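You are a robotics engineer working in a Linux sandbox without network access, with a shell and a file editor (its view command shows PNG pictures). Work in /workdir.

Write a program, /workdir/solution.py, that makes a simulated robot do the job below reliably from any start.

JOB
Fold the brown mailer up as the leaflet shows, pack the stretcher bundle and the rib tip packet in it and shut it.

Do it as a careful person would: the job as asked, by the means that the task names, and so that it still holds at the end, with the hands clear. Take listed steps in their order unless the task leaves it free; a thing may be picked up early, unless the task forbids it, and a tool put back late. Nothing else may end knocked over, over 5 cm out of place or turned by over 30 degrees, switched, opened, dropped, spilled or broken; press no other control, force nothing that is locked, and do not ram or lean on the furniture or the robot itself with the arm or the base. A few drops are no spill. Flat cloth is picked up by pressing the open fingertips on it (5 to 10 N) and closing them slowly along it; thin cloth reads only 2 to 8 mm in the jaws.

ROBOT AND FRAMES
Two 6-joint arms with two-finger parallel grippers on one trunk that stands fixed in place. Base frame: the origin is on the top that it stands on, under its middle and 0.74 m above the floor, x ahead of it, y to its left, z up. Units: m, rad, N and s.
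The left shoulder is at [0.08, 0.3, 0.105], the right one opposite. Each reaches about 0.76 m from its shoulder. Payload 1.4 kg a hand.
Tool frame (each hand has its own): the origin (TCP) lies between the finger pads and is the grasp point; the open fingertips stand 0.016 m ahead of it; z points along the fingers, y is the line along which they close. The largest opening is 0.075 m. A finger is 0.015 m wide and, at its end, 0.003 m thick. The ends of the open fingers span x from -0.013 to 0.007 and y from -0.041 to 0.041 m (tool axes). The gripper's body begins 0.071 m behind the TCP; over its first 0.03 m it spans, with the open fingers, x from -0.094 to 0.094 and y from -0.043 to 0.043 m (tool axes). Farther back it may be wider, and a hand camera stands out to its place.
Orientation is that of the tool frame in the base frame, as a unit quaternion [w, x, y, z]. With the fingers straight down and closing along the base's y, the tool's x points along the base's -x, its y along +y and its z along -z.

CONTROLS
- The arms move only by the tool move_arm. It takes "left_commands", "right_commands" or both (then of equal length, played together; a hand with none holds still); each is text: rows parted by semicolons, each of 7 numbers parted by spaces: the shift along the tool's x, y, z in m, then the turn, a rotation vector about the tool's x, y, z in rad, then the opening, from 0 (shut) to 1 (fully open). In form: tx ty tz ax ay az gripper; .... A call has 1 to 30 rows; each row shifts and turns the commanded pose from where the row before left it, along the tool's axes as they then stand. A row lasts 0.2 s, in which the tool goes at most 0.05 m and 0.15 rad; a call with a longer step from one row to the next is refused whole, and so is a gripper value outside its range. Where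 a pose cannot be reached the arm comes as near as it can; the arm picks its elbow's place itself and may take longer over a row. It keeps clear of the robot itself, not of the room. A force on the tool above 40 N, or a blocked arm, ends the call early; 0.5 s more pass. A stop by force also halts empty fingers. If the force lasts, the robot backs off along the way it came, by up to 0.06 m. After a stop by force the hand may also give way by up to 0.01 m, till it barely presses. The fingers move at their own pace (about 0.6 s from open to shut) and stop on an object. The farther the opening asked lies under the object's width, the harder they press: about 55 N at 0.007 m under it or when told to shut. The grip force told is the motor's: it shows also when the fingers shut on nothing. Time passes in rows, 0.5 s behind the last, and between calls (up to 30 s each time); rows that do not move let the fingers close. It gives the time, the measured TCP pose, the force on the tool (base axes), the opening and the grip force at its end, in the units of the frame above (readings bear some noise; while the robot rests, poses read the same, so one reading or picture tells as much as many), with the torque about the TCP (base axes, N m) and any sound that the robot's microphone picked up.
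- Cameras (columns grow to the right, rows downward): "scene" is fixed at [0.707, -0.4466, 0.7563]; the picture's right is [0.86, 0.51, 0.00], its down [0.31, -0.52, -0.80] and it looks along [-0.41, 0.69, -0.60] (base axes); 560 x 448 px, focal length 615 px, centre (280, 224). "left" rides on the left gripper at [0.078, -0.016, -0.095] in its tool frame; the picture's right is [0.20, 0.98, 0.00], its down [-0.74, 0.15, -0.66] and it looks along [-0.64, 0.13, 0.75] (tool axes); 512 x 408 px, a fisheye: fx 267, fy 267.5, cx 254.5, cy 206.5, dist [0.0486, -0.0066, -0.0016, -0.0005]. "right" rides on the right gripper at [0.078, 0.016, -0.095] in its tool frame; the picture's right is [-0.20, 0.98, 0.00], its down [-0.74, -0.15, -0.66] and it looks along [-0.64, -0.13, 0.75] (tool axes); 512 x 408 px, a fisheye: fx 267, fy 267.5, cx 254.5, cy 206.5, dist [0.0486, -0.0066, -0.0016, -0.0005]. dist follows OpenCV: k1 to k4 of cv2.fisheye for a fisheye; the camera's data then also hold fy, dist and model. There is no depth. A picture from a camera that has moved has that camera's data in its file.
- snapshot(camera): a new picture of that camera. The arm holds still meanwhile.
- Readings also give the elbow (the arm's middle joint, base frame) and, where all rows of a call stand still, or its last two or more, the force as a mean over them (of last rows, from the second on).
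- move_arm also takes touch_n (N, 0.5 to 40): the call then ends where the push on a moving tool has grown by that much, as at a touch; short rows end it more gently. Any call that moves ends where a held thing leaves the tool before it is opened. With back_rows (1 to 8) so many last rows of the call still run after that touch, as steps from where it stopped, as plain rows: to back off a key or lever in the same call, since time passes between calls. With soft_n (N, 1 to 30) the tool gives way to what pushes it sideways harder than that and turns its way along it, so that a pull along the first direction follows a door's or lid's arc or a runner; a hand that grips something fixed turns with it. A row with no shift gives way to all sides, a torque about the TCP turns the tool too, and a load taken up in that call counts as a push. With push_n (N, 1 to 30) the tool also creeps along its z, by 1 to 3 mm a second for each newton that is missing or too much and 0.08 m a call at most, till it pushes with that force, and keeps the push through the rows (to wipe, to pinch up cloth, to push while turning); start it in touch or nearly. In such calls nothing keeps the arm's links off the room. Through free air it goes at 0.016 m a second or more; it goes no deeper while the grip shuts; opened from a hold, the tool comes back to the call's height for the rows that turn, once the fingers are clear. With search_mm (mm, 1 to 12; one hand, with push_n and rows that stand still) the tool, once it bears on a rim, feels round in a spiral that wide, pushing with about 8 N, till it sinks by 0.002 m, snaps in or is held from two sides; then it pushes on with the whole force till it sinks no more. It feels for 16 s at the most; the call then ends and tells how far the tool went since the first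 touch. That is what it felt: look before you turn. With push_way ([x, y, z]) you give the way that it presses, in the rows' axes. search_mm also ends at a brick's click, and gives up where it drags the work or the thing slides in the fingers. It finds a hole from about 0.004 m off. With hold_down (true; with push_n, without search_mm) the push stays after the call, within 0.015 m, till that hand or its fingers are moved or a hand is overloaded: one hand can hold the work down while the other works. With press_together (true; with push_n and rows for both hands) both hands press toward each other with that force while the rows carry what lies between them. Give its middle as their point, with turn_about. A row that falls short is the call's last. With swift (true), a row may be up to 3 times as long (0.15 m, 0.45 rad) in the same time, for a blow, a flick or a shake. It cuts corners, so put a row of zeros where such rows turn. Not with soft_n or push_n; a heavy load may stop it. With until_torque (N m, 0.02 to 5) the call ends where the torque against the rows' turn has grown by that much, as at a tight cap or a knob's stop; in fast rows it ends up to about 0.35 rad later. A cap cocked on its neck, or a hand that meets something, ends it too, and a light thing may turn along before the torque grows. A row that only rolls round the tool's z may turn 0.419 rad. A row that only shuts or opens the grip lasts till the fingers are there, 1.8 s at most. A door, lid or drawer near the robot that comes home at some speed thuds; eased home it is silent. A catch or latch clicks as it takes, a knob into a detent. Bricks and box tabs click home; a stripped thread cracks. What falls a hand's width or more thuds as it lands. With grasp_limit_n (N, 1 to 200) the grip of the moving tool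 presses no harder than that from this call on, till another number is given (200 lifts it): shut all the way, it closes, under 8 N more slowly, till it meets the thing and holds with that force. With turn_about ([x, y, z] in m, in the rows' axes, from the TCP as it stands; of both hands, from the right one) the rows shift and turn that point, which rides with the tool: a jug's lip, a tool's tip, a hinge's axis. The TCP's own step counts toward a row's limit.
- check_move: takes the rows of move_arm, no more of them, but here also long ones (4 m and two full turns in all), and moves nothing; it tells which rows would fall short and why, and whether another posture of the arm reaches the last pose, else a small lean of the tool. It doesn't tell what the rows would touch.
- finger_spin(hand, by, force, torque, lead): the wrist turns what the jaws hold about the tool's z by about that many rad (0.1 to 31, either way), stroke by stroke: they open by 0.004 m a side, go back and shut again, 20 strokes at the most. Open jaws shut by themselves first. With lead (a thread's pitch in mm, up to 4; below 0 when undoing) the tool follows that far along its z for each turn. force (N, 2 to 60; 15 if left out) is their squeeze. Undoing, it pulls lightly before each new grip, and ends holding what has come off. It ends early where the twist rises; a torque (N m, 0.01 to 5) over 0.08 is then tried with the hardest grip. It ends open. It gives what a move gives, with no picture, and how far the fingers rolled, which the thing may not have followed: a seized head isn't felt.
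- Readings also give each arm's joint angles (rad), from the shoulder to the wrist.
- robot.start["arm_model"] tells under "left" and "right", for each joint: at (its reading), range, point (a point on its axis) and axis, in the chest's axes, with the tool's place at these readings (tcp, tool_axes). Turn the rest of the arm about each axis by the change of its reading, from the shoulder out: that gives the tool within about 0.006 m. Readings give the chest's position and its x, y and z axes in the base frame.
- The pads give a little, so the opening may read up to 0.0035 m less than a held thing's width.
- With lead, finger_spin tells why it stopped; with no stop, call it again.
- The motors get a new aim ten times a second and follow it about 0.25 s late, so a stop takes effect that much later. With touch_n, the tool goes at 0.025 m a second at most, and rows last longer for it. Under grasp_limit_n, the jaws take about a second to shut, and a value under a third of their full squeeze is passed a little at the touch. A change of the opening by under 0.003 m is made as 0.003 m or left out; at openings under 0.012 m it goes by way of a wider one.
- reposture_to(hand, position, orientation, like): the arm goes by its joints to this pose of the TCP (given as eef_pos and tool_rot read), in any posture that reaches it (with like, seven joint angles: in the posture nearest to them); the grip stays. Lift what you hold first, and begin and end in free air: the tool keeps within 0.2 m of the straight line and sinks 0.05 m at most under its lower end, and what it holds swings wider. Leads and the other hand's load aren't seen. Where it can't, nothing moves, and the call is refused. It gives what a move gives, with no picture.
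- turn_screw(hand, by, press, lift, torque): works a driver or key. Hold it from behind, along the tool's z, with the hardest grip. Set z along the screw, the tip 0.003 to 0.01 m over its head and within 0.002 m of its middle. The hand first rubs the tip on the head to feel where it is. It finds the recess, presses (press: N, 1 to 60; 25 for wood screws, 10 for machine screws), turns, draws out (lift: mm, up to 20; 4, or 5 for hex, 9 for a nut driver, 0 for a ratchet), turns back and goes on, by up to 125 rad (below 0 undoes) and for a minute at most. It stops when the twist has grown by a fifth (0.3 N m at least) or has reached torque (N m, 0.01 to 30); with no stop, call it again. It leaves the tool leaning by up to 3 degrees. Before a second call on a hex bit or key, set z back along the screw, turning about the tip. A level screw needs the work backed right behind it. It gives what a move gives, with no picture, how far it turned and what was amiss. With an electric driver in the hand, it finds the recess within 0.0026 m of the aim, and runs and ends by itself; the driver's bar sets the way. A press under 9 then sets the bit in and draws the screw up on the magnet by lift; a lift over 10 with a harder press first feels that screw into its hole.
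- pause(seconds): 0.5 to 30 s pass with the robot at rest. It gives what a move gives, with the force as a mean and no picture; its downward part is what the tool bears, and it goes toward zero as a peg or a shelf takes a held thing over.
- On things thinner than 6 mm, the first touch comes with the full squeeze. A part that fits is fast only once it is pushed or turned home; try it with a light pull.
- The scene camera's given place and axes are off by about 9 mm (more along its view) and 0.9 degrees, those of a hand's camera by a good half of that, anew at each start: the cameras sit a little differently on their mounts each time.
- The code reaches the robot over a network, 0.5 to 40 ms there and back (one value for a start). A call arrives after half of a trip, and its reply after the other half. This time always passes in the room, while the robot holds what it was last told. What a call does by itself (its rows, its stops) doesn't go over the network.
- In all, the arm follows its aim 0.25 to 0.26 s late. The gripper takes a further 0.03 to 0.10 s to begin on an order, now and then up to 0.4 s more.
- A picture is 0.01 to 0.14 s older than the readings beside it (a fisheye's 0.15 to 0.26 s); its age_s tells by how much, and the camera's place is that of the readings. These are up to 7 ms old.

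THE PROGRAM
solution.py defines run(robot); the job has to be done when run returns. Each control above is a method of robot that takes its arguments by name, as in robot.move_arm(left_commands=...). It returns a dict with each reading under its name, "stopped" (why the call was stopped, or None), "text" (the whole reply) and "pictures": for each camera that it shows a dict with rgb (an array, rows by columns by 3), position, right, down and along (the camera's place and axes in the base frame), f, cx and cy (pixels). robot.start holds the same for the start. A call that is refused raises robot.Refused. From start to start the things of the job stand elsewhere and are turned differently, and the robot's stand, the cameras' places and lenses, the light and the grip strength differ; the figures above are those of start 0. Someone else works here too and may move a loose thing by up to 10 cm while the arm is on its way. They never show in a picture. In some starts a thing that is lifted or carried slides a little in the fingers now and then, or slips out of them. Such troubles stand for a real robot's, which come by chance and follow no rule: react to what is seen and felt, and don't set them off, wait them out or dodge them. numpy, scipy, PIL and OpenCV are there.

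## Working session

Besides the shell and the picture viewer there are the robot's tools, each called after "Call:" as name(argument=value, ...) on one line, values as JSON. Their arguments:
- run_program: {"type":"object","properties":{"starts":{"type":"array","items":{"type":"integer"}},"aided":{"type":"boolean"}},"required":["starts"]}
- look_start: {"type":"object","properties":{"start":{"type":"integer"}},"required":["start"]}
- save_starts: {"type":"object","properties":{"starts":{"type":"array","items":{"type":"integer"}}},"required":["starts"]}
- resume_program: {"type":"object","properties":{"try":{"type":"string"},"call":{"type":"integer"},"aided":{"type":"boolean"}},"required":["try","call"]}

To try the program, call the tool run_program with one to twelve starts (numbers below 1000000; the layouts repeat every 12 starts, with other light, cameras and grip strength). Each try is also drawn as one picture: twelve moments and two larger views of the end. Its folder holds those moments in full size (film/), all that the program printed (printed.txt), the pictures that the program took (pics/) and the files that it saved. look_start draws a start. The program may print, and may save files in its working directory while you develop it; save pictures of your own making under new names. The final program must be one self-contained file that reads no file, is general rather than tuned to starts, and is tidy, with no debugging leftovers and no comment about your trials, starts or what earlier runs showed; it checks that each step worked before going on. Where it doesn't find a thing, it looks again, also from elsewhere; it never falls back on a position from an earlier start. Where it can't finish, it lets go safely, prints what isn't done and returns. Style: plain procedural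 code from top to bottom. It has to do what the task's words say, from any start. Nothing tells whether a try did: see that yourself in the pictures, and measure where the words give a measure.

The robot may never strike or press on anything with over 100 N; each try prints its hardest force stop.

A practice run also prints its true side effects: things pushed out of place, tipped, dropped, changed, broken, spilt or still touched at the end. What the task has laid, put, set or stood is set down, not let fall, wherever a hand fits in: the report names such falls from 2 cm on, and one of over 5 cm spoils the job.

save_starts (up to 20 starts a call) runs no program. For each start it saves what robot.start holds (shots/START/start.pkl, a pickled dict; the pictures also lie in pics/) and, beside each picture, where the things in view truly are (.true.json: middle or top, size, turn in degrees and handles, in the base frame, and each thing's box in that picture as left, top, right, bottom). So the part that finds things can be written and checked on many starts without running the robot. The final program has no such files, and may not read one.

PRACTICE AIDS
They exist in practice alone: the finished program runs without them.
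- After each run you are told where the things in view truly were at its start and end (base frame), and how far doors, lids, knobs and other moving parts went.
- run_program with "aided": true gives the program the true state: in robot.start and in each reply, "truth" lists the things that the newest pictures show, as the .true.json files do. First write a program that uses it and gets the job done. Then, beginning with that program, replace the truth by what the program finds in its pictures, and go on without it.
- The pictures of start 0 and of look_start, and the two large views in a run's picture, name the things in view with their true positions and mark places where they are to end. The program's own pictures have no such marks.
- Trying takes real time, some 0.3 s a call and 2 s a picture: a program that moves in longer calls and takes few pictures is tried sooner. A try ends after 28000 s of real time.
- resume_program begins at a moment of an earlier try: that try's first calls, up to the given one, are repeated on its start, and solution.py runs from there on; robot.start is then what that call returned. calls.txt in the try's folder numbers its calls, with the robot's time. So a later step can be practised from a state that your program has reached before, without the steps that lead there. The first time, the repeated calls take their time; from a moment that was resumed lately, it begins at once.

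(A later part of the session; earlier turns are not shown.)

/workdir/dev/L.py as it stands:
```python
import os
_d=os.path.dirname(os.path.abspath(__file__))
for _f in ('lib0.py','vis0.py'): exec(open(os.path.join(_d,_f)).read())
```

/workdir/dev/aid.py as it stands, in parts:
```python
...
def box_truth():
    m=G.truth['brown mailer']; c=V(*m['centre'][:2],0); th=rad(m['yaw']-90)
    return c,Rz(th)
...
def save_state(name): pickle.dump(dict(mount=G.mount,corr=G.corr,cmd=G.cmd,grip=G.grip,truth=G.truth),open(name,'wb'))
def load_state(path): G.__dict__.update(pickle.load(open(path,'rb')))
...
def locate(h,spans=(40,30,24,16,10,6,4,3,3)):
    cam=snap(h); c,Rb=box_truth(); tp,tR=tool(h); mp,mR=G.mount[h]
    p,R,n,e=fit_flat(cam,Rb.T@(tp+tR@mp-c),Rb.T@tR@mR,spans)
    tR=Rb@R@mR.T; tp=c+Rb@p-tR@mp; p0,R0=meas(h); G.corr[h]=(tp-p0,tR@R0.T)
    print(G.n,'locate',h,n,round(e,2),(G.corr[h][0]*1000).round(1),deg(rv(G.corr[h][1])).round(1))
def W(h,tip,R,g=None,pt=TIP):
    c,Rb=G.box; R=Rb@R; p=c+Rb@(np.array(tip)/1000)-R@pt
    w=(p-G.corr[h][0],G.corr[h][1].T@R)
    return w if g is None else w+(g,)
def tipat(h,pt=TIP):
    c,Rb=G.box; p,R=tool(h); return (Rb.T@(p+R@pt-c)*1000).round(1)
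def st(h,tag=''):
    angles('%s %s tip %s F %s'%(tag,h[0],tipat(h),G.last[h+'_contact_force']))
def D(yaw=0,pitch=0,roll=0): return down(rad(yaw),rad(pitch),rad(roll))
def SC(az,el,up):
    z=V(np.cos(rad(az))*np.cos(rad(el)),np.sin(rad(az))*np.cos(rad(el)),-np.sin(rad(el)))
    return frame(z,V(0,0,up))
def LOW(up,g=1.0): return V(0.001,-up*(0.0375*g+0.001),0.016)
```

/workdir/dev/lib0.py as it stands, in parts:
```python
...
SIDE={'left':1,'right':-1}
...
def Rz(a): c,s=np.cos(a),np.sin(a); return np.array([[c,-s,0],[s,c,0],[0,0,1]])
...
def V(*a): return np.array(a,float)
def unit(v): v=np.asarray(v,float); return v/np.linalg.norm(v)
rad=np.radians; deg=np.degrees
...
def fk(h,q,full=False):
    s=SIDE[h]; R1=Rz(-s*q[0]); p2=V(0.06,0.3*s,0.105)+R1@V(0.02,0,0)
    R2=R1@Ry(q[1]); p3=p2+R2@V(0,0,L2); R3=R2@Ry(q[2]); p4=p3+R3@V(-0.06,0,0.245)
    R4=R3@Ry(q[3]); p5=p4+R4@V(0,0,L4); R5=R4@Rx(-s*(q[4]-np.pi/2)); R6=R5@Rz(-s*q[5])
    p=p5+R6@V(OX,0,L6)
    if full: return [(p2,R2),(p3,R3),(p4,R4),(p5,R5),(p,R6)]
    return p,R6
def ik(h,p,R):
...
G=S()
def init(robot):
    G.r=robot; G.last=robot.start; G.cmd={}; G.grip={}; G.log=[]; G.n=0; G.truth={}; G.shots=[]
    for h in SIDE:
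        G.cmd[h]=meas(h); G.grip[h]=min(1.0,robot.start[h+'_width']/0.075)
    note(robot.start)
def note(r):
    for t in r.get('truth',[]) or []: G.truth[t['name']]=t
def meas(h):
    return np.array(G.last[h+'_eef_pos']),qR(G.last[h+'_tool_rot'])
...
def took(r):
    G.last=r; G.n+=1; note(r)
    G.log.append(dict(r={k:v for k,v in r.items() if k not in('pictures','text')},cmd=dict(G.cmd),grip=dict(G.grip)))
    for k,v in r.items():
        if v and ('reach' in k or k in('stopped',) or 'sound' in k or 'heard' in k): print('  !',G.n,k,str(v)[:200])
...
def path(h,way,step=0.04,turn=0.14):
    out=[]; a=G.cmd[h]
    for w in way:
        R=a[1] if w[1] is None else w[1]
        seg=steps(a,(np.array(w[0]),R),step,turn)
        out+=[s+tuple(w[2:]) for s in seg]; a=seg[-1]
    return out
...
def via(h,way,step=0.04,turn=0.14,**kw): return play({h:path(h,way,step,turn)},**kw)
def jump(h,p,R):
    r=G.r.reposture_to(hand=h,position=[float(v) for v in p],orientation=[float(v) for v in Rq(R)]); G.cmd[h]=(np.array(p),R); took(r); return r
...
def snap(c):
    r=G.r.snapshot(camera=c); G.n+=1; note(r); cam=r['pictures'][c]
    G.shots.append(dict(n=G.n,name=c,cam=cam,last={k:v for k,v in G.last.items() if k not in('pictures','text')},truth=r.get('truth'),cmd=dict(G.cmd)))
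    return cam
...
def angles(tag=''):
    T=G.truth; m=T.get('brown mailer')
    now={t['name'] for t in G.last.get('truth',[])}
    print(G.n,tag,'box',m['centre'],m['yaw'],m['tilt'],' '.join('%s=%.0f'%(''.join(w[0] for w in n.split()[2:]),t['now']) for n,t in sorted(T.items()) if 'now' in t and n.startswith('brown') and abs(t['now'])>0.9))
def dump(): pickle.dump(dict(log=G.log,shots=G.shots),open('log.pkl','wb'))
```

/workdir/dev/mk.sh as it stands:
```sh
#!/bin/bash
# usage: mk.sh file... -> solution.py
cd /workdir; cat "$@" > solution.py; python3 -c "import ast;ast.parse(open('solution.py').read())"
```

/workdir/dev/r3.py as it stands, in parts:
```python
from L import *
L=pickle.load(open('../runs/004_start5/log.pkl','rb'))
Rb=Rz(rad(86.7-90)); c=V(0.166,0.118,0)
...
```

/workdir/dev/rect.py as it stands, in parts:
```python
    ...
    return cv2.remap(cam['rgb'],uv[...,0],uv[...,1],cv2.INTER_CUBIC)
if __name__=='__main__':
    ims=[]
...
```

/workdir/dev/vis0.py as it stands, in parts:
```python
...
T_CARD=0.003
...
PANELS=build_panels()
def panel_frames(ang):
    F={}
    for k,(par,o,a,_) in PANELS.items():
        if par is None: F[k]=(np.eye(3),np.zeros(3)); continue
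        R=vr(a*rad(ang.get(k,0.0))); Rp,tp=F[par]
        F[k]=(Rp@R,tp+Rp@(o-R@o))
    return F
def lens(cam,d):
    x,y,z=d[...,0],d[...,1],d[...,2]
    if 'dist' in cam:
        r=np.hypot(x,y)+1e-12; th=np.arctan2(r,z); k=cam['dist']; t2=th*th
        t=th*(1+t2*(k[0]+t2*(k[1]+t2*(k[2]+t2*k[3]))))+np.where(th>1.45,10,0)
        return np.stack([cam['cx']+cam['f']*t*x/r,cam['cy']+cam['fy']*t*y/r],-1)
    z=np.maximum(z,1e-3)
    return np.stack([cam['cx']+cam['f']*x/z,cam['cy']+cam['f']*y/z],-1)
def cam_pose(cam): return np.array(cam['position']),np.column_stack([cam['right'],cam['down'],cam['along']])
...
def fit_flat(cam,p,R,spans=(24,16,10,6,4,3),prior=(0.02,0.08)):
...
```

```bash
cd /workdir
cat > dev/e7.py <<'EOF'
def run(robot):
    init(robot); load_state('/workdir/runs/010_start5/state.pkl'); G.truth={}; note(robot.start); l,r='left','right'
    for h in SIDE: G.cmd[h]=meas(h)
    G.grip={l:0,r:1}; snap('scene'); G.box=box_truth()
    try:
        R=D(-140)
        jump(l,*W(l,(35,0,60),R)); locate(l)
        via(l,[W(l,(35,0,15),R,0),W(l,(35,0,-25),R)],step=0.01); st(l)
        G.box=box_truth(); R=SC(90,20,1); pt=LOW(1)
        jump(r,*W(r,(108,-175,50),R,pt=pt))
        def mv(x,y,z,tag=''):
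            via(r,[W(r,(x,y,z),R,pt=pt)],step=0.005); angles('%s %s %s'%(tag,tipat(r,pt),G.last['right_contact_force']))
        mv(108,-165,-30); mv(108,-75,-30)
        for x,z in ((108,0),(108,15),(106,30),(102,45),(92,60)):
            mv(x,-75,z)
        snap(r); snap('scene')
        mv(110,-75,-10,'back')
        for x,z in ((80,60),(60,55),(40,45)):
            mv(105,-75,25); mv(x,-75,z,'push'); mv(110,-75,5,'back')
            took(robot.pause(seconds=10)); angles('wait')
        snap(l); snap('scene'); snap(r)
        save_state('state.pkl')
    finally: dump()
EOF
dev/mk.sh dev/lib0.py dev/vis0.py dev/aid.py dev/e7.py; head -8 runs/010_start5/calls.txt
```

```text
1 1.6 s reposture_to
2 1.6 s snapshot
3 3.7 s move_arm
4 7.6 s move_arm
5 9.8 s move_arm
6 10.9 s move_arm
7 10.9 s snapshot
8 13.2 s move_arm
```

Call:
resume_program(try="runs/010_start5", call=5, aided=true)

```text
start 5: the program ran to its end; ended at 83 s after 30 calls; force stops 0; side effects: spares box is still touched; spares box left front ear is still touched; picture: runs/011_start5/film.png
truly, at the start (base frame, m): brown mailer middle [0.166, 0.118, 0.002], turned 87.0 degrees; stretcher bundle middle [0.071, 0.634, 0.018], turned 77.0 degrees; brown mailer inside top [0.162, 0.118, 0.003], turned 87.0 degrees; rib tip packet middle [0.034, 0.496, 0.019], turned -12.0 degrees; brown mailer right front ear middle [0.258, 0.234, 0.002], turned to -0.0 degrees (shut 90.0, open 0.0); brown mailer right inner wall middle [0.178, 0.319, 0.002], turned to 0.0 degrees (shut 90.0, open 0.0); brown mailer right wall top middle [0.176, 0.285, 0.002], turned to 0.0 degrees (shut 90.0, open 0.0); brown mailer right outer wall middle [0.174, 0.25, 0.002], turned to -0.0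 degrees (shut 90.0, open 0.0); brown mailer front wall middle [0.251, 0.113, 0.002], turned to 0.0 degrees (shut 90.0, open 0.0); brown mailer right back ear middle [0.09, 0.244, 0.002], turned to 0.0 degrees (shut 90.0, open 0.0); brown mailer left inner wall middle [0.154, -0.084, 0.002], turned to 0.0 degrees (shut 90.0, open 0.0); brown mailer left front ear middle [0.243, -0.008, 0.002], turned to -0.0 degrees (shut 90.0, open 0.0); brown mailer left wall top middle [0.156, -0.049, 0.002], turned to 0.0 degrees (shut 90.0, open 0.0); brown mailer back wall middle [0.081, 0.123, 0.002], turned to -0.0 degrees (shut 90.0, open 0.0); brown mailer left outer wall middle [0.158, -0.015, 0.002], turned to -0.0 degrees (shut 90.0, open 0.0); brown mailer right lid wing middle [0.004, 0.24, 0.002], turned to 0.0 degrees (shut 90.0, open 0.0)
truly, at the end (base frame, m): brown mailer middle [0.247, 0.088, 0.002], turned 86.0 degrees; stretcher bundle middle [0.071, 0.634, 0.018], turned 77.0 degrees; brown mailer inside top [0.243, 0.089, 0.003], turned 86.0 degrees; rib tip packet middle [0.034, 0.496, 0.019], turned -12.0 degrees; brown mailer front wall middle [0.329, 0.083, 0.015], turned to 25.3 degrees (shut 90.0, open 0.0); brown mailer left front ear middle [0.318, -0.037, 0.019], turned to 12.5 degrees (shut 90.0, open 0.0); brown mailer left outer wall middle [0.239, -0.044, 0.002], turned to 0.0 degrees (shut 90.0, open 0.0); brown mailer back wall middle [0.161, 0.094, 0.002], turned to -0.0 degrees (shut 90.0, open 0.0); brown mailer right front ear middle [0.335, 0.204, 0.014], turned to -0.0 degrees (shut 90.0, open 0.0); brown mailer left wall top middle [0.236, -0.079, 0.002], turned to 0.0 degrees (shut 90.0, open 0.0); brown mailer right outer wall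 middle [0.255, 0.221, 0.002], turned to 0.0 degrees (shut 90.0, open 0.0); brown mailer left inner wall middle [0.234, -0.113, 0.002], turned to 0.0 degrees (shut 90.0, open 0.0); brown mailer left back ear middle [0.155, -0.028, 0.002], turned to 0.0 degrees (shut 90.0, open 0.0); brown mailer right back ear middle [0.17, 0.214, 0.002], turned to 0.0 degrees (shut 90.0, open 0.0); brown mailer right wall top middle [0.257, 0.255, 0.002], turned to -0.0 degrees (shut 90.0, open 0.0); brown mailer lid middle [0.078, 0.099, 0.002], turned to -0.0 degrees (shut 90.0, open 0.0)
truly, parts that move: brown mailer right front ear turns from 90 (shut) to 0 (open) degrees: -0 at the start, -0 to -0 on the way, -0 at the end; brown mailer right inner wall turns from 90 (shut) to 0 (open) degrees: 0 at the start, 0 to 0 on the way, -0 at the end; brown mailer right wall top turns from 90 (shut) to 0 (open) degrees: 0 at the start, 0 to 0 on the way, -0 at the end; brown mailer right outer wall turns from 90 (shut) to 0 (open) degrees: -0 at the start, -0 to -0 on the way, 0 at the end; brown mailer front wall turns from 90 (shut) to 0 (open) degrees: 0 at the start, 0 to 48.7 on the way, 25.3 at the end; brown mailer right back ear turns from 90 (shut) to 0 (open) degrees: 0 at the start, 0 to 0 on the way, 0 at the end; brown mailer left inner wall turns from 90 (shut) to 0 (open) degrees: 0 at the start, 0 to 0 on the way, 0 at the end; brown mailer left front ear turns from 90 (shut) to 0 (open) degrees: -0 at the start, -0 to 20 on the way, 12.5 at the end
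3 locate left 128 0.36 [ 5.9  5.  -5.6] [ 3.3  0.7 -2.1]
4  l tip [36.3 -0.6  0.3] F [-1.5, -2.3, 17.7] box [0.245, 0.088, 0.002] 86.0 0 
6  [ 111.6 -165.9  -25.7] [1.2, -1.5, 3.2] box [0.245, 0.088, 0.002] 86.0 0 
7  [105.3 -77.5 -27.6] [-2.7, -2.3, 2.7] box [0.245, 0.088, 0.002] 86.0 0 
8  [103.5 -79.   -7.9] [-1.0, -0.8, -4.8] box [0.245, 0.088, 0.002] 86.0 0 lfe=6
9  [103.5 -78.9   3.6] [0.0, -0.5, -3.6] box [0.246, 0.088, 0.002] 86.0 0 fw=3 lfe=17
10  [102.9 -81.    9.7] [0.2, -0.2, -7.7] box [0.246, 0.088, 0.002] 86.0 0 fw=11 lfe=18
11  [102.4 -82.9  15.3] [3.4, 1.8, -8.9] box [0.246, 0.088, 0.002] 86.0 0 fw=17 lfe=20
12  [ 97.1 -84.6  29.3] [4.2, 0.9, -8.6] box [0.246, 0.088, 0.002] 86.0 0 fw=36 lfe=19
15 back [108.3 -74.6 -11.6] [-3.8, -1.9, 2.6] box [0.246, 0.088, 0.002] 87.0 0 fw=15 lfe=7
16  [104.4 -76.2  14.9] [1.1, 1.2, -4.1] box [0.246, 0.088, 0.002] 87.0 0 fw=19 lfe=16
17 push [ 93.4 -80.8  37.9] [6.0, 2.0, -6.4] box [0.246, 0.088, 0.002] 87.0 0 fw=49 lfe=16
18 back [107.  -74.1   1.8] [-2.4, -0.3, 2.3] box [0.246, 0.088, 0.002] 87.0 0 fw=22 lfe=7
19 wait box [0.246, 0.088, 0.002] 87.0 0 fw=22 lfe=7
20  [105.1 -74.3  16.2] [2.8, 0.6, -1.9] box [0.246, 0.088, 0.002] 87.0 0 fw=22 lfe=14
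  ! 21 right hand out of reach, approached as far as the arm can row 8 (row 8: the arm would meet the other arm; short by 0.004 m and 0.0 rad)
21 push [ 95.6 -76.2  33.4] [8.0, 1.1, -4.0] box [0.246, 0.088, 0.002] 86.0 0 fw=43 lfe=17
22 back [ 91.1 -72.3  12.6] [-3.6, -2.9, 3.3] box [0.246, 0.088, 0.002] 86.0 0 fw=25 lfe=13
23 wait box [0.247, 0.088, 0.002] 87.0 0 fw=24 lfe=13
24  [ 87.5 -74.5  18.4] [2.6, 1.5, -7.1] box [0.247, 0.088, 0.002] 86.0 0 fw=34 lfe=13
  ! 25 right hand out of reach, approached as far as the arm can row 5 (row 5: the arm would meet the other arm; short by 0.005 m and 0.0 rad)
25 push [ 85.4 -75.4  24. ] [7.8, 2.6, -5.7] box [0.247, 0.088, 0.002] 86.0 0 fw=43 lfe=14
26 back [ 92.1 -73.5  13.2] [-1.7, -1.8, 2.6] box [0.247, 0.088, 0.002] 86.0 0 fw=25 lfe=12
27 wait box [0.247, 0.088, 0.002] 86.0 0 fw=25 lfe=12
```

```bash
cd /workdir
cd dev; cat > body.py <<'EOF'
def box_pts(x,y,z): return np.array([(a,b,c) for a in x for b in y for c in z],float)
def cyl_pts(ax,c,r,l0,l1,n=10):
    a=np.arange(n)*2*np.pi/n; e=np.eye(3); u,v=e[(ax+1)%3],e[(ax+2)%3]
    return np.vstack([np.array(c)+l*e[ax]+r*(np.cos(a)[:,None]*u+np.sin(a)[:,None]*v) for l in (l0,l1)])
def finger_parts(sg,w):
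    def slab(prof):
        th=lambda z:np.interp(z,[-0.071,-0.058,-0.014,0.016],[0.023,0.023,0.0066,0.002])
        return np.array([(x,sg*(w/2+t),z) for x,z in prof for t in (0,th(z))])
    return [slab([(0.007,0.0155),(-0.004,0.0155),(-0.013,0.007),(-0.029,-0.014),(0.007,-0.014)]),
            slab([(0.007,-0.014),(-0.029,-0.014),(-0.06,-0.04),(-0.06,-0.071),(0.007,-0.071),(0.007,-0.058)]),
            slab([(-0.06,-0.04),(-0.094,-0.052),(-0.094,-0.071),(-0.06,-0.071)])]
def arm_parts(h,q,g):
    s=SIDE[h]; F=fk(h,q,True); out=[('base',cyl_pts(2,(0.06,0.3*s,0),0.036,0,0.07))]
    def add(n,i,P): out.append((n,P@F[i][1].T+F[i][0]))
    add('sh',0,cyl_pts(1,(0,0,0),0.036,-0.035,0.035))
    add('upper',0,box_pts((-0.028,0.028),(-0.028,0.028),(0.02,0.25)))
    add('elbow',1,cyl_pts(1,(0,0,0),0.036,-0.035,0.035))
    add('elbow',1,np.vstack([box_pts((-0.03,0.03),(-0.03,0.03),(0,)),box_pts((-0.085,-0.035),(-0.03,0.03),(0.03,0.07))]))
    add('fore',1,box_pts((-0.085,-0.035),(-0.025,0.025),(0.05,0.22)))
    add('j4',2,cyl_pts(1,(0,0,0),0.031,-0.034,0.034))
    add('l4',2,np.vstack([box_pts((-0.028,0.028),(-0.034,0.034),(0,)),box_pts((-0.05,0.0),(-0.03,0.03),(0.04,))]))
    add('j5',2,cyl_pts(0,(0,0,L4),0.031,-0.098,-0.035))
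    add('j6',4,cyl_pts(2,(-OX,0,0),0.031,-0.2,-0.095))
    add('plate',4,box_pts((-0.094,0.009),(-0.043,0.043),(-0.1,-0.071)))
    add('cam',4,box_pts((0.068,0.094),(-0.016*s-0.013,-0.016*s+0.013),(-0.121,-0.093)))
    add('stick',4,np.vstack([box_pts((0.07,),(-0.016*s-0.005,-0.016*s+0.005),(-0.115,-0.105)),box_pts((-0.015,),(-0.005,0.005),(-0.135,-0.125))]))
    for sg in (1,-1):
        for i,P in enumerate(finger_parts(sg,g*0.075)): add('f%d%s'%(i,'+' if sg>0 else '-'),4,P)
    return out
EOF
cat > r8.py <<'EOF'
from L import *
exec(open('body.py').read())
from scipy.spatial import ConvexHull
ims=[]
for s,h,crop in ((7,'left',(20,0,440,300)),(3,'left',(200,50,540,330)),(1,'left',(220,150,520,448)),(10,'right',(30,20,330,240))):
    st=pickle.load(open(f'../shots/{s}/start.pkl','rb')); cam=st['pictures']['scene']
    m=[t for t in json.load(open(f'../shots/{s}/pics/000_scene.true.json'))['things'] if t['name']=='brown mailer'][0]
    c=V(*m['centre'][:2],0); Rb=Rz(rad(m['yaw']-90)); p,R=cam_pose(cam)
    p,R,n,e=fit_flat(cam,Rb.T@(p-c),Rb.T@R,(16,10,6,4,3),(0.008,0.012)); p=c+Rb@p; R=Rb@R
    k=3; im=cv2.resize(cam['rgb'],None,fx=k,fy=k,interpolation=cv2.INTER_CUBIC); im=np.clip(255*(im/255.)**0.7,0,255).astype(np.uint8)
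    q=st[h+'_joint angles']; q=np.array(q[:2]+q[3:])
    for n,P in arm_parts(h,q,1):
        uv=(lens(cam,(P-p)@R)+0.5)*k; hull=cv2.convexHull(uv.astype(np.int32)); cv2.polylines(im,[hull],True,(255,0,0) if n[0]=='f' else (0,255,255),1)
    im=im[crop[1]*k:crop[3]*k,crop[0]*k:crop[2]*k]; f=600/im.shape[0]; im=cv2.resize(im,None,fx=f,fy=f,interpolation=cv2.INTER_AREA)
    o=np.zeros((600,850,3),np.uint8); o[:,:im.shape[1]]=im[:600,:850]; ims.append(o)
cv2.imwrite('../pics/m.png',np.vstack([np.hstack(ims[:2]),np.hstack(ims[2:])])[...,::-1])
EOF
python3 r8.py
```

```text
(no output)
```

View /workdir/pics/m.png

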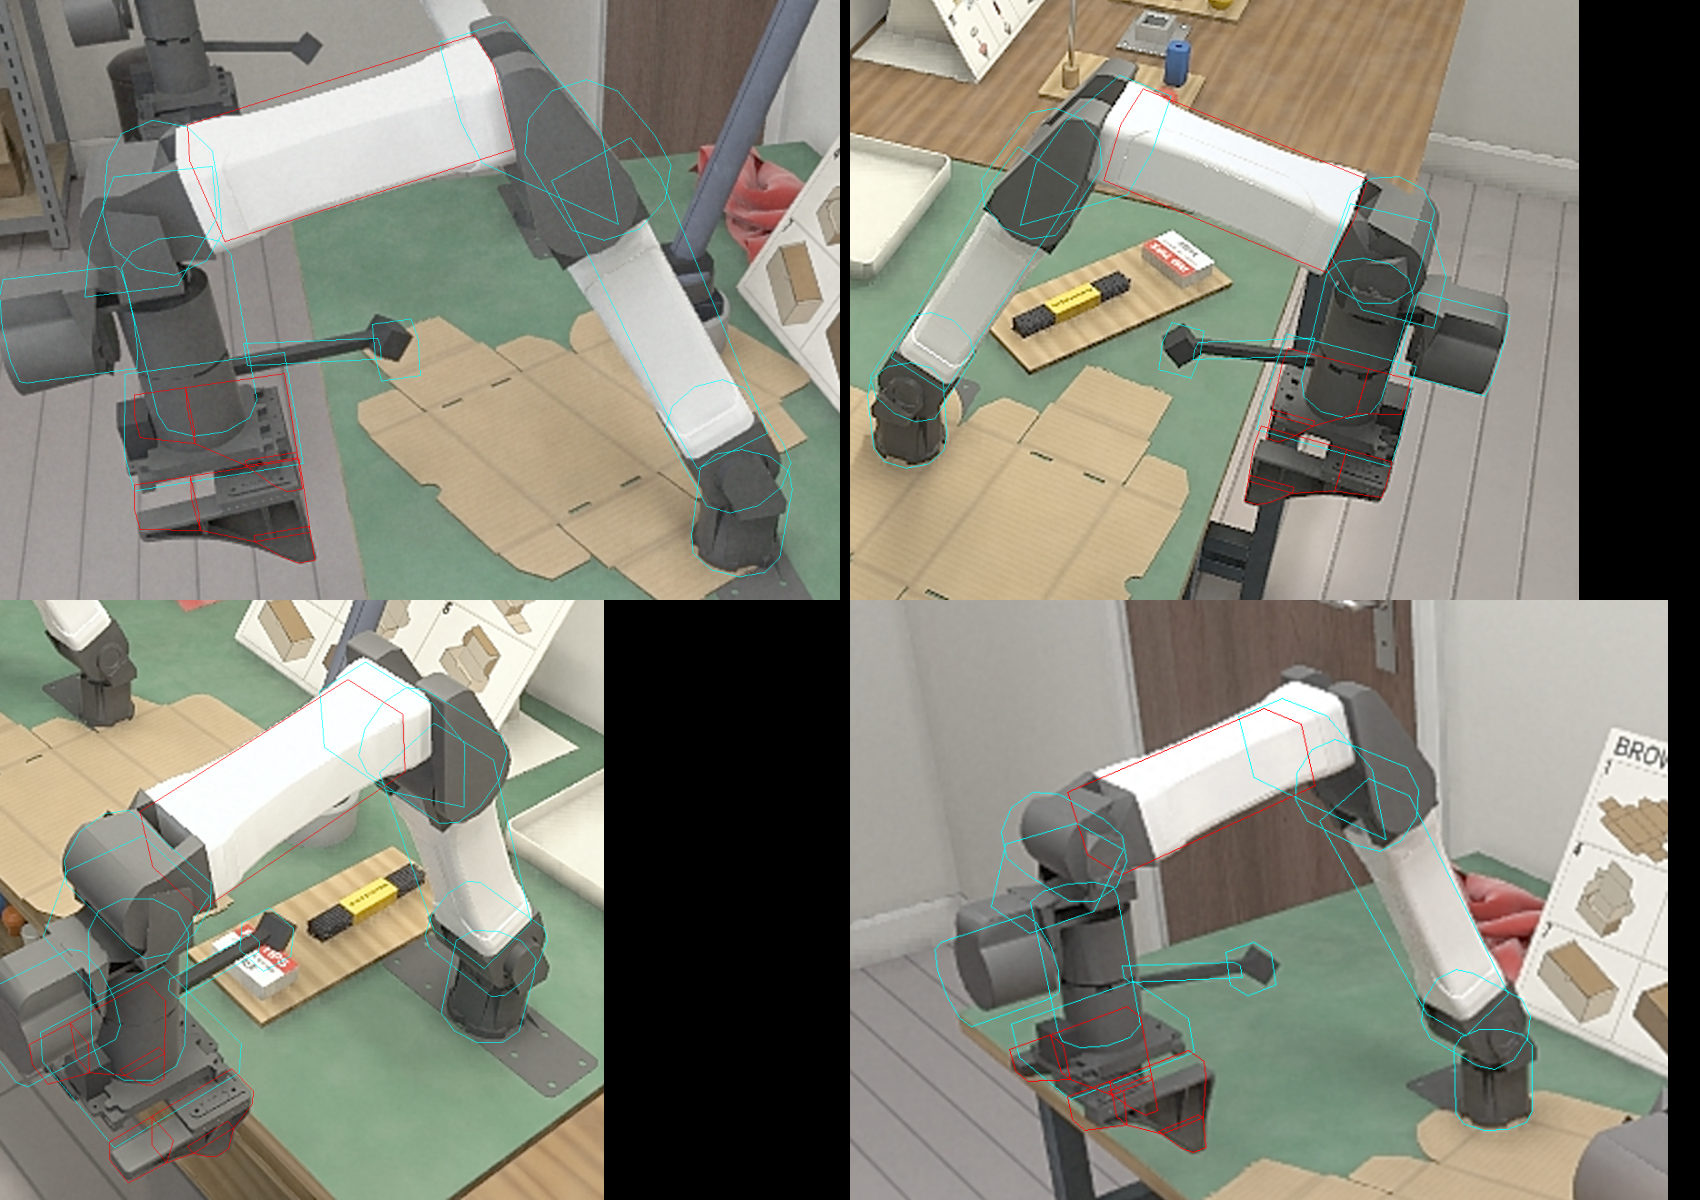

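```bash
cd /workdir/dev; sed -i 's/box_pts((0.068,0.094),(-0.016\*s-0.013,-0.016\*s+0.013),(-0.121,-0.093))/box_pts((0.072,0.097),(-0.016*s-0.011,-0.016*s+0.011),(-0.117,-0.093))/; s/box_pts((0.07,),(-0.016\*s-0.005,-0.016\*s+0.005),(-0.115,-0.105)),box_pts((-0.015,),(-0.005,0.005),(-0.135,-0.125))/box_pts((0.075,),(-0.016*s-0.005,-0.016*s+0.005),(-0.11,-0.1)),box_pts((-0.015,),(-0.005,0.005),(-0.118,-0.108))/' body.py
cat > geo.py <<'EOF'
from L import *
import os
exec(open(os.path.join(os.path.dirname(os.path.abspath(__file__)),'body.py')).read())
exec(open(os.path.join(os.path.dirname(os.path.abspath(__file__)),'aid.py')).read())
import mujoco
from scipy.spatial import ConvexHull
Q0=V(0,0.4,1.3,1.4,np.pi/2,0)
def panel_pts(k):
    poly=PANELS[k][3]; return np.vstack([np.column_stack([poly,np.full(len(poly),z)]) for z in (0,T_CARD)])
class World:
    def __init__(s):
        s.parts=[(h[0].upper()+'.'+n,P) for h in SIDE for n,P in arm_parts(h,Q0,0)]+[(k,panel_pts(k)) for k in PANELS]
        s.parts+=[('trunk',cyl_pts(2,(0,0,0),0.048,0,0.075)),('pole',cyl_pts(2,(0,0,0),0.022,0.07,0.8))]
        x='<mujoco><asset>'+''.join('<mesh name="m%d" vertex="%s"/>'%(i,' '.join(map(str,(P-P.mean(0)).ravel()))) for i,(n,P) in enumerate(s.parts))+'</asset><worldbody>'
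        x+=''.join('<body mocap="true"><geom type="mesh" mesh="m%d"/></body>'%i for i in range(len(s.parts)))+'</worldbody></mujoco>'
        s.m=mujoco.MjModel.from_xml_string(x); s.d=mujoco.MjData(s.m); s.names=[n for n,_ in s.parts]
        s.na=len(arm_parts('left',Q0,0)); s.cur=[P for _,P in s.parts]; s.rad=np.array([np.linalg.norm(P-P.mean(0),axis=1).max() for P in s.cur])
        s.pinv=[np.linalg.pinv(P-P.mean(0)) for P in s.cur]; s.edge=0.33
    def set(s,q,g,box,ang):
        F=panel_frames(ang); c,Rb=box
        s.cur=[P for h in SIDE for _,P in arm_parts(h,q[h],g[h])]+[(panel_pts(k)@F[k][0].T+F[k][1])@Rb.T+c for k in PANELS]+[P for _,P in s.parts[-2:]]
        s.cen=np.array([P.mean(0) for P in s.cur]); Rs=np.array([(pi@(P-m)).T for pi,P,m in zip(s.pinv,s.cur,s.cen)])
        s.d.mocap_pos[:]=s.cen; s.d.mocap_quat[:]=Rot.from_matrix(Rs).as_quat()[:,[3,0,1,2]]; mujoco.mj_kinematics(s.m,s.d)
    def pairs(s,A,B,lim):
        out=[]; A=np.array(A);B=np.array(B)
        near=np.linalg.norm(s.cen[A][:,None]-s.cen[B][None],axis=2)-s.rad[A][:,None]-s.rad[B][None]<lim
        for i,j in zip(*np.nonzero(near)):
            d=mujoco.mj_geomDistance(s.m,s.d,int(A[i]),int(B[j]),lim,None)
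            if d<lim: out.append((round(d*1000),s.names[A[i]],s.names[B[j]]))
        return sorted(out)
    def arm(s,h): o=0 if h=='left' else s.na; return list(range(o,o+s.na))
    def armarm(s,lim=0.06): return s.pairs(s.arm('left'),s.arm('right'),lim)
    def armself(s,h,lim=0.04): a=s.arm(h); return s.pairs(a[6:],a[:3]+[len(s.names)-2,len(s.names)-1],lim)+s.pairs(a[9:],a[3:5],lim)
    def armbox(s,h,lim=0.01): return s.pairs(s.arm(h)[1:],range(2*s.na,2*s.na+len(PANELS)),lim)
    def armtable(s,h):
        return sorted((round(P[P[:,0]<s.edge,2].min()*1000),s.names[i]) for i in s.arm(h)[1:] for P in [s.cur[i]] if (P[:,0]<s.edge).any())
    def draw(s,az,el,c=(0.25,0,0.08),size=420,span=0.6,label=''):
        f=V(np.cos(rad(az))*np.cos(rad(el)),np.sin(rad(az))*np.cos(rad(el)),-np.sin(rad(el))); r=unit(np.cross(f,V(0,0,1))); d=np.cross(f,r); M=np.column_stack([r,d,f])
        im=np.full((size,size,3),255,np.uint8); Z=np.full((size,size),1e9); k=size/span
        tb=box_pts((-0.2,s.edge),(-0.45,0.75),(-0.02,-0.0005))
        for n,P in list(zip(s.names,s.cur))+[('table',tb)]:
            col=V(*((90,110,200) if n[:2]=='L.' else (200,100,100) if n[:2]=='R.' else (120,170,120) if n=='table' else (130,130,130) if n in('trunk','pole') else (215,170,100)))
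            X=(P-c)@M*k+[size/2,size/2,0]; H=ConvexHull(X)
            for t,e in zip(H.simplices,H.equations):
                if e[2]>=-1e-3: continue
                T=X[t]; x0,y0=np.clip(np.floor(T[:,:2].min(0)).astype(int),0,size); x1,y1=np.clip(np.ceil(T[:,:2].max(0)).astype(int)+1,0,size)
                if x1<=x0 or y1<=y0: continue
                m=np.zeros((y1-y0,x1-x0),np.uint8); cv2.fillConvexPoly(m,((T[:,:2]-[x0,y0])*16).astype(np.int32),1,8,4)
                yy,xx=np.mgrid[y0:y1,x0:x1]; z=np.clip(-(e[0]*xx+e[1]*yy+e[3])/e[2],T[:,2].min(),T[:,2].max()); w=(m>0)&(z<Z[y0:y1,x0:x1])
                Z[y0:y1,x0:x1][w]=z[w]; im[y0:y1,x0:x1][w]=np.clip(col*(0.65+0.45*np.dot(e[:3],unit((-0.4,-0.5,-0.75)))),0,255)
        im[np.abs(cv2.Laplacian(np.minimum(Z,1e4),-1))>4]//=2
        cv2.putText(im,label,(4,14),0,0.45,(0,0,0),1); return im
def sheet(ims,cols,path='/workdir/pics/m.png'):
    ims=ims+[ims[0]*0+255]*(-len(ims)%cols); cv2.imwrite(path,np.vstack([np.hstack(ims[i:i+cols]) for i in range(0,len(ims),cols)])[...,::-1])
def qof(r,h): q=r[h+'_joint angles']; return np.array(q[:2]+q[3:])
if __name__=='__main__':
    w=World(); L=pickle.load(open('../runs/011_start5/log.pkl','rb'))['log']; ims=[]
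    for i,e in enumerate(L):
        r=e['r']; short=any('reach' in k for k in r)
        if short or i in(9,12):
            w.set({h:qof(r,h) for h in SIDE},e['grip'],(V(0.246,0.088,0),Rz(rad(-4))),{'fw':43,'lfe':15}); print(i,short,w.armarm()[:2])
            if not short:
                w.set({h:ik(h,*e['cmd'][h])[0] for h in SIDE},e['grip'],(V(0.246,0.088,0),Rz(rad(-4))),{'fw':43,'lfe':15}); print(' cmd',w.armarm()[:2])
    ims=[w.draw(180,30),w.draw(180,89),w.draw(90,10)]; sheet(ims,3)
    L=pickle.load(open('../runs/004_start5/log.pkl','rb'))['log']
    for i,e in enumerate(L[:12]):
        r=e['r']; w.set({h:qof(r,h) for h in SIDE},e['grip'],(V(0.246,0.088,0),Rz(0)),{}); print(i,any('body' in str(v) for v in r.values()),w.armself('left')[:2])
EOF
python3 geo.py
```

```text
9 False [(0, 'L.j5', 'R.stick'), (35, 'L.j5', 'R.f1+')]
 cmd [(9, 'L.j5', 'R.f1+'), (19, 'L.j5', 'R.f0+')]
12 False [(24, 'L.j5', 'R.f1+'), (33, 'L.plate', 'R.f0+')]
 cmd [(-3, 'L.j5', 'R.f1+'), (11, 'L.j5', 'R.f0+')]
16 True [(25, 'L.j5', 'R.f1+'), (31, 'L.plate', 'R.f0+')]
20 True [(24, 'L.plate', 'R.f0+'), (30, 'L.j5', 'R.f1+')]
0 False []
1 False []
2 False []
3 False [(-3, 'L.j5', 'pole'), (34, 'L.cam', 'L.upper')]
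4 False [(32, 'L.cam', 'L.upper')]
5 True [(-45, 'L.j5', 'pole'), (-11, 'L.l4', 'pole')]
6 False []
7 True [(-5, 'L.cam', 'L.upper'), (0, 'L.f0-', 'L.sh')]
8 False [(-4, 'L.cam', 'L.upper'), (19, 'L.stick', 'L.upper')]
9 False [(-4, 'L.cam', 'L.upper'), (19, 'L.stick', 'L.upper')]
10 False [(-4, 'L.cam', 'L.upper'), (0, 'L.stick', 'L.upper')]
11 False [(-4, 'L.cam', 'L.upper'), (19, 'L.stick', 'L.upper')]
```

View /workdir/pics/m.png

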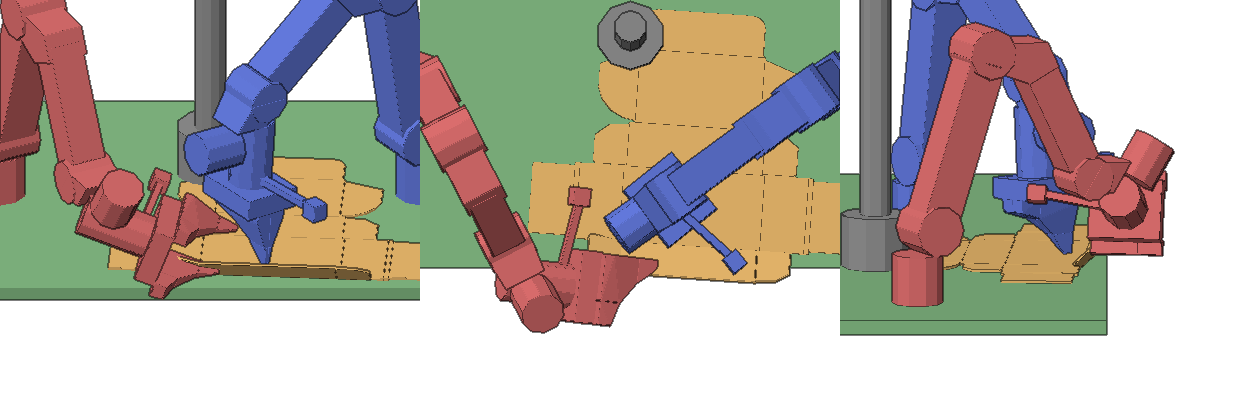

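```bash
cd /workdir; ls dev runs; wc -l dev/*.py
```

```text
dev:
L.py
aid.py
body.py
e1.py
e2.py
e3.py
e4.py
e5.py
e6.py
e7.py
geo.py
hinge.py
lib0.py
mk.sh
mont.py
r2.py
r3.py
r4.py
r5.py
r6.py
r7.py
r8.py
rect.py
vis0.py

runs:
002_start1
003_start5
004_start5
005_start5
006_start8
007_start8
008_start8
009_start5
010_start5
011_start5
    3 dev/L.py
   31 dev/aid.py
   29 dev/body.py
   24 dev/e1.py
   23 dev/e2.py
   24 dev/e3.py
   17 dev/e4.py
   25 dev/e5.py
   25 dev/e6.py
   23 dev/e7.py
   67 dev/geo.py
   20 dev/hinge.py
  104 dev/lib0.py
   11 dev/mont.py
   16 dev/r2.py
   22 dev/r3.py
   16 dev/r4.py
   22 dev/r5.py
   31 dev/r6.py
   15 dev/r7.py
   16 dev/r8.py
   24 dev/rect.py
  117 dev/vis0.py
  705 total
```

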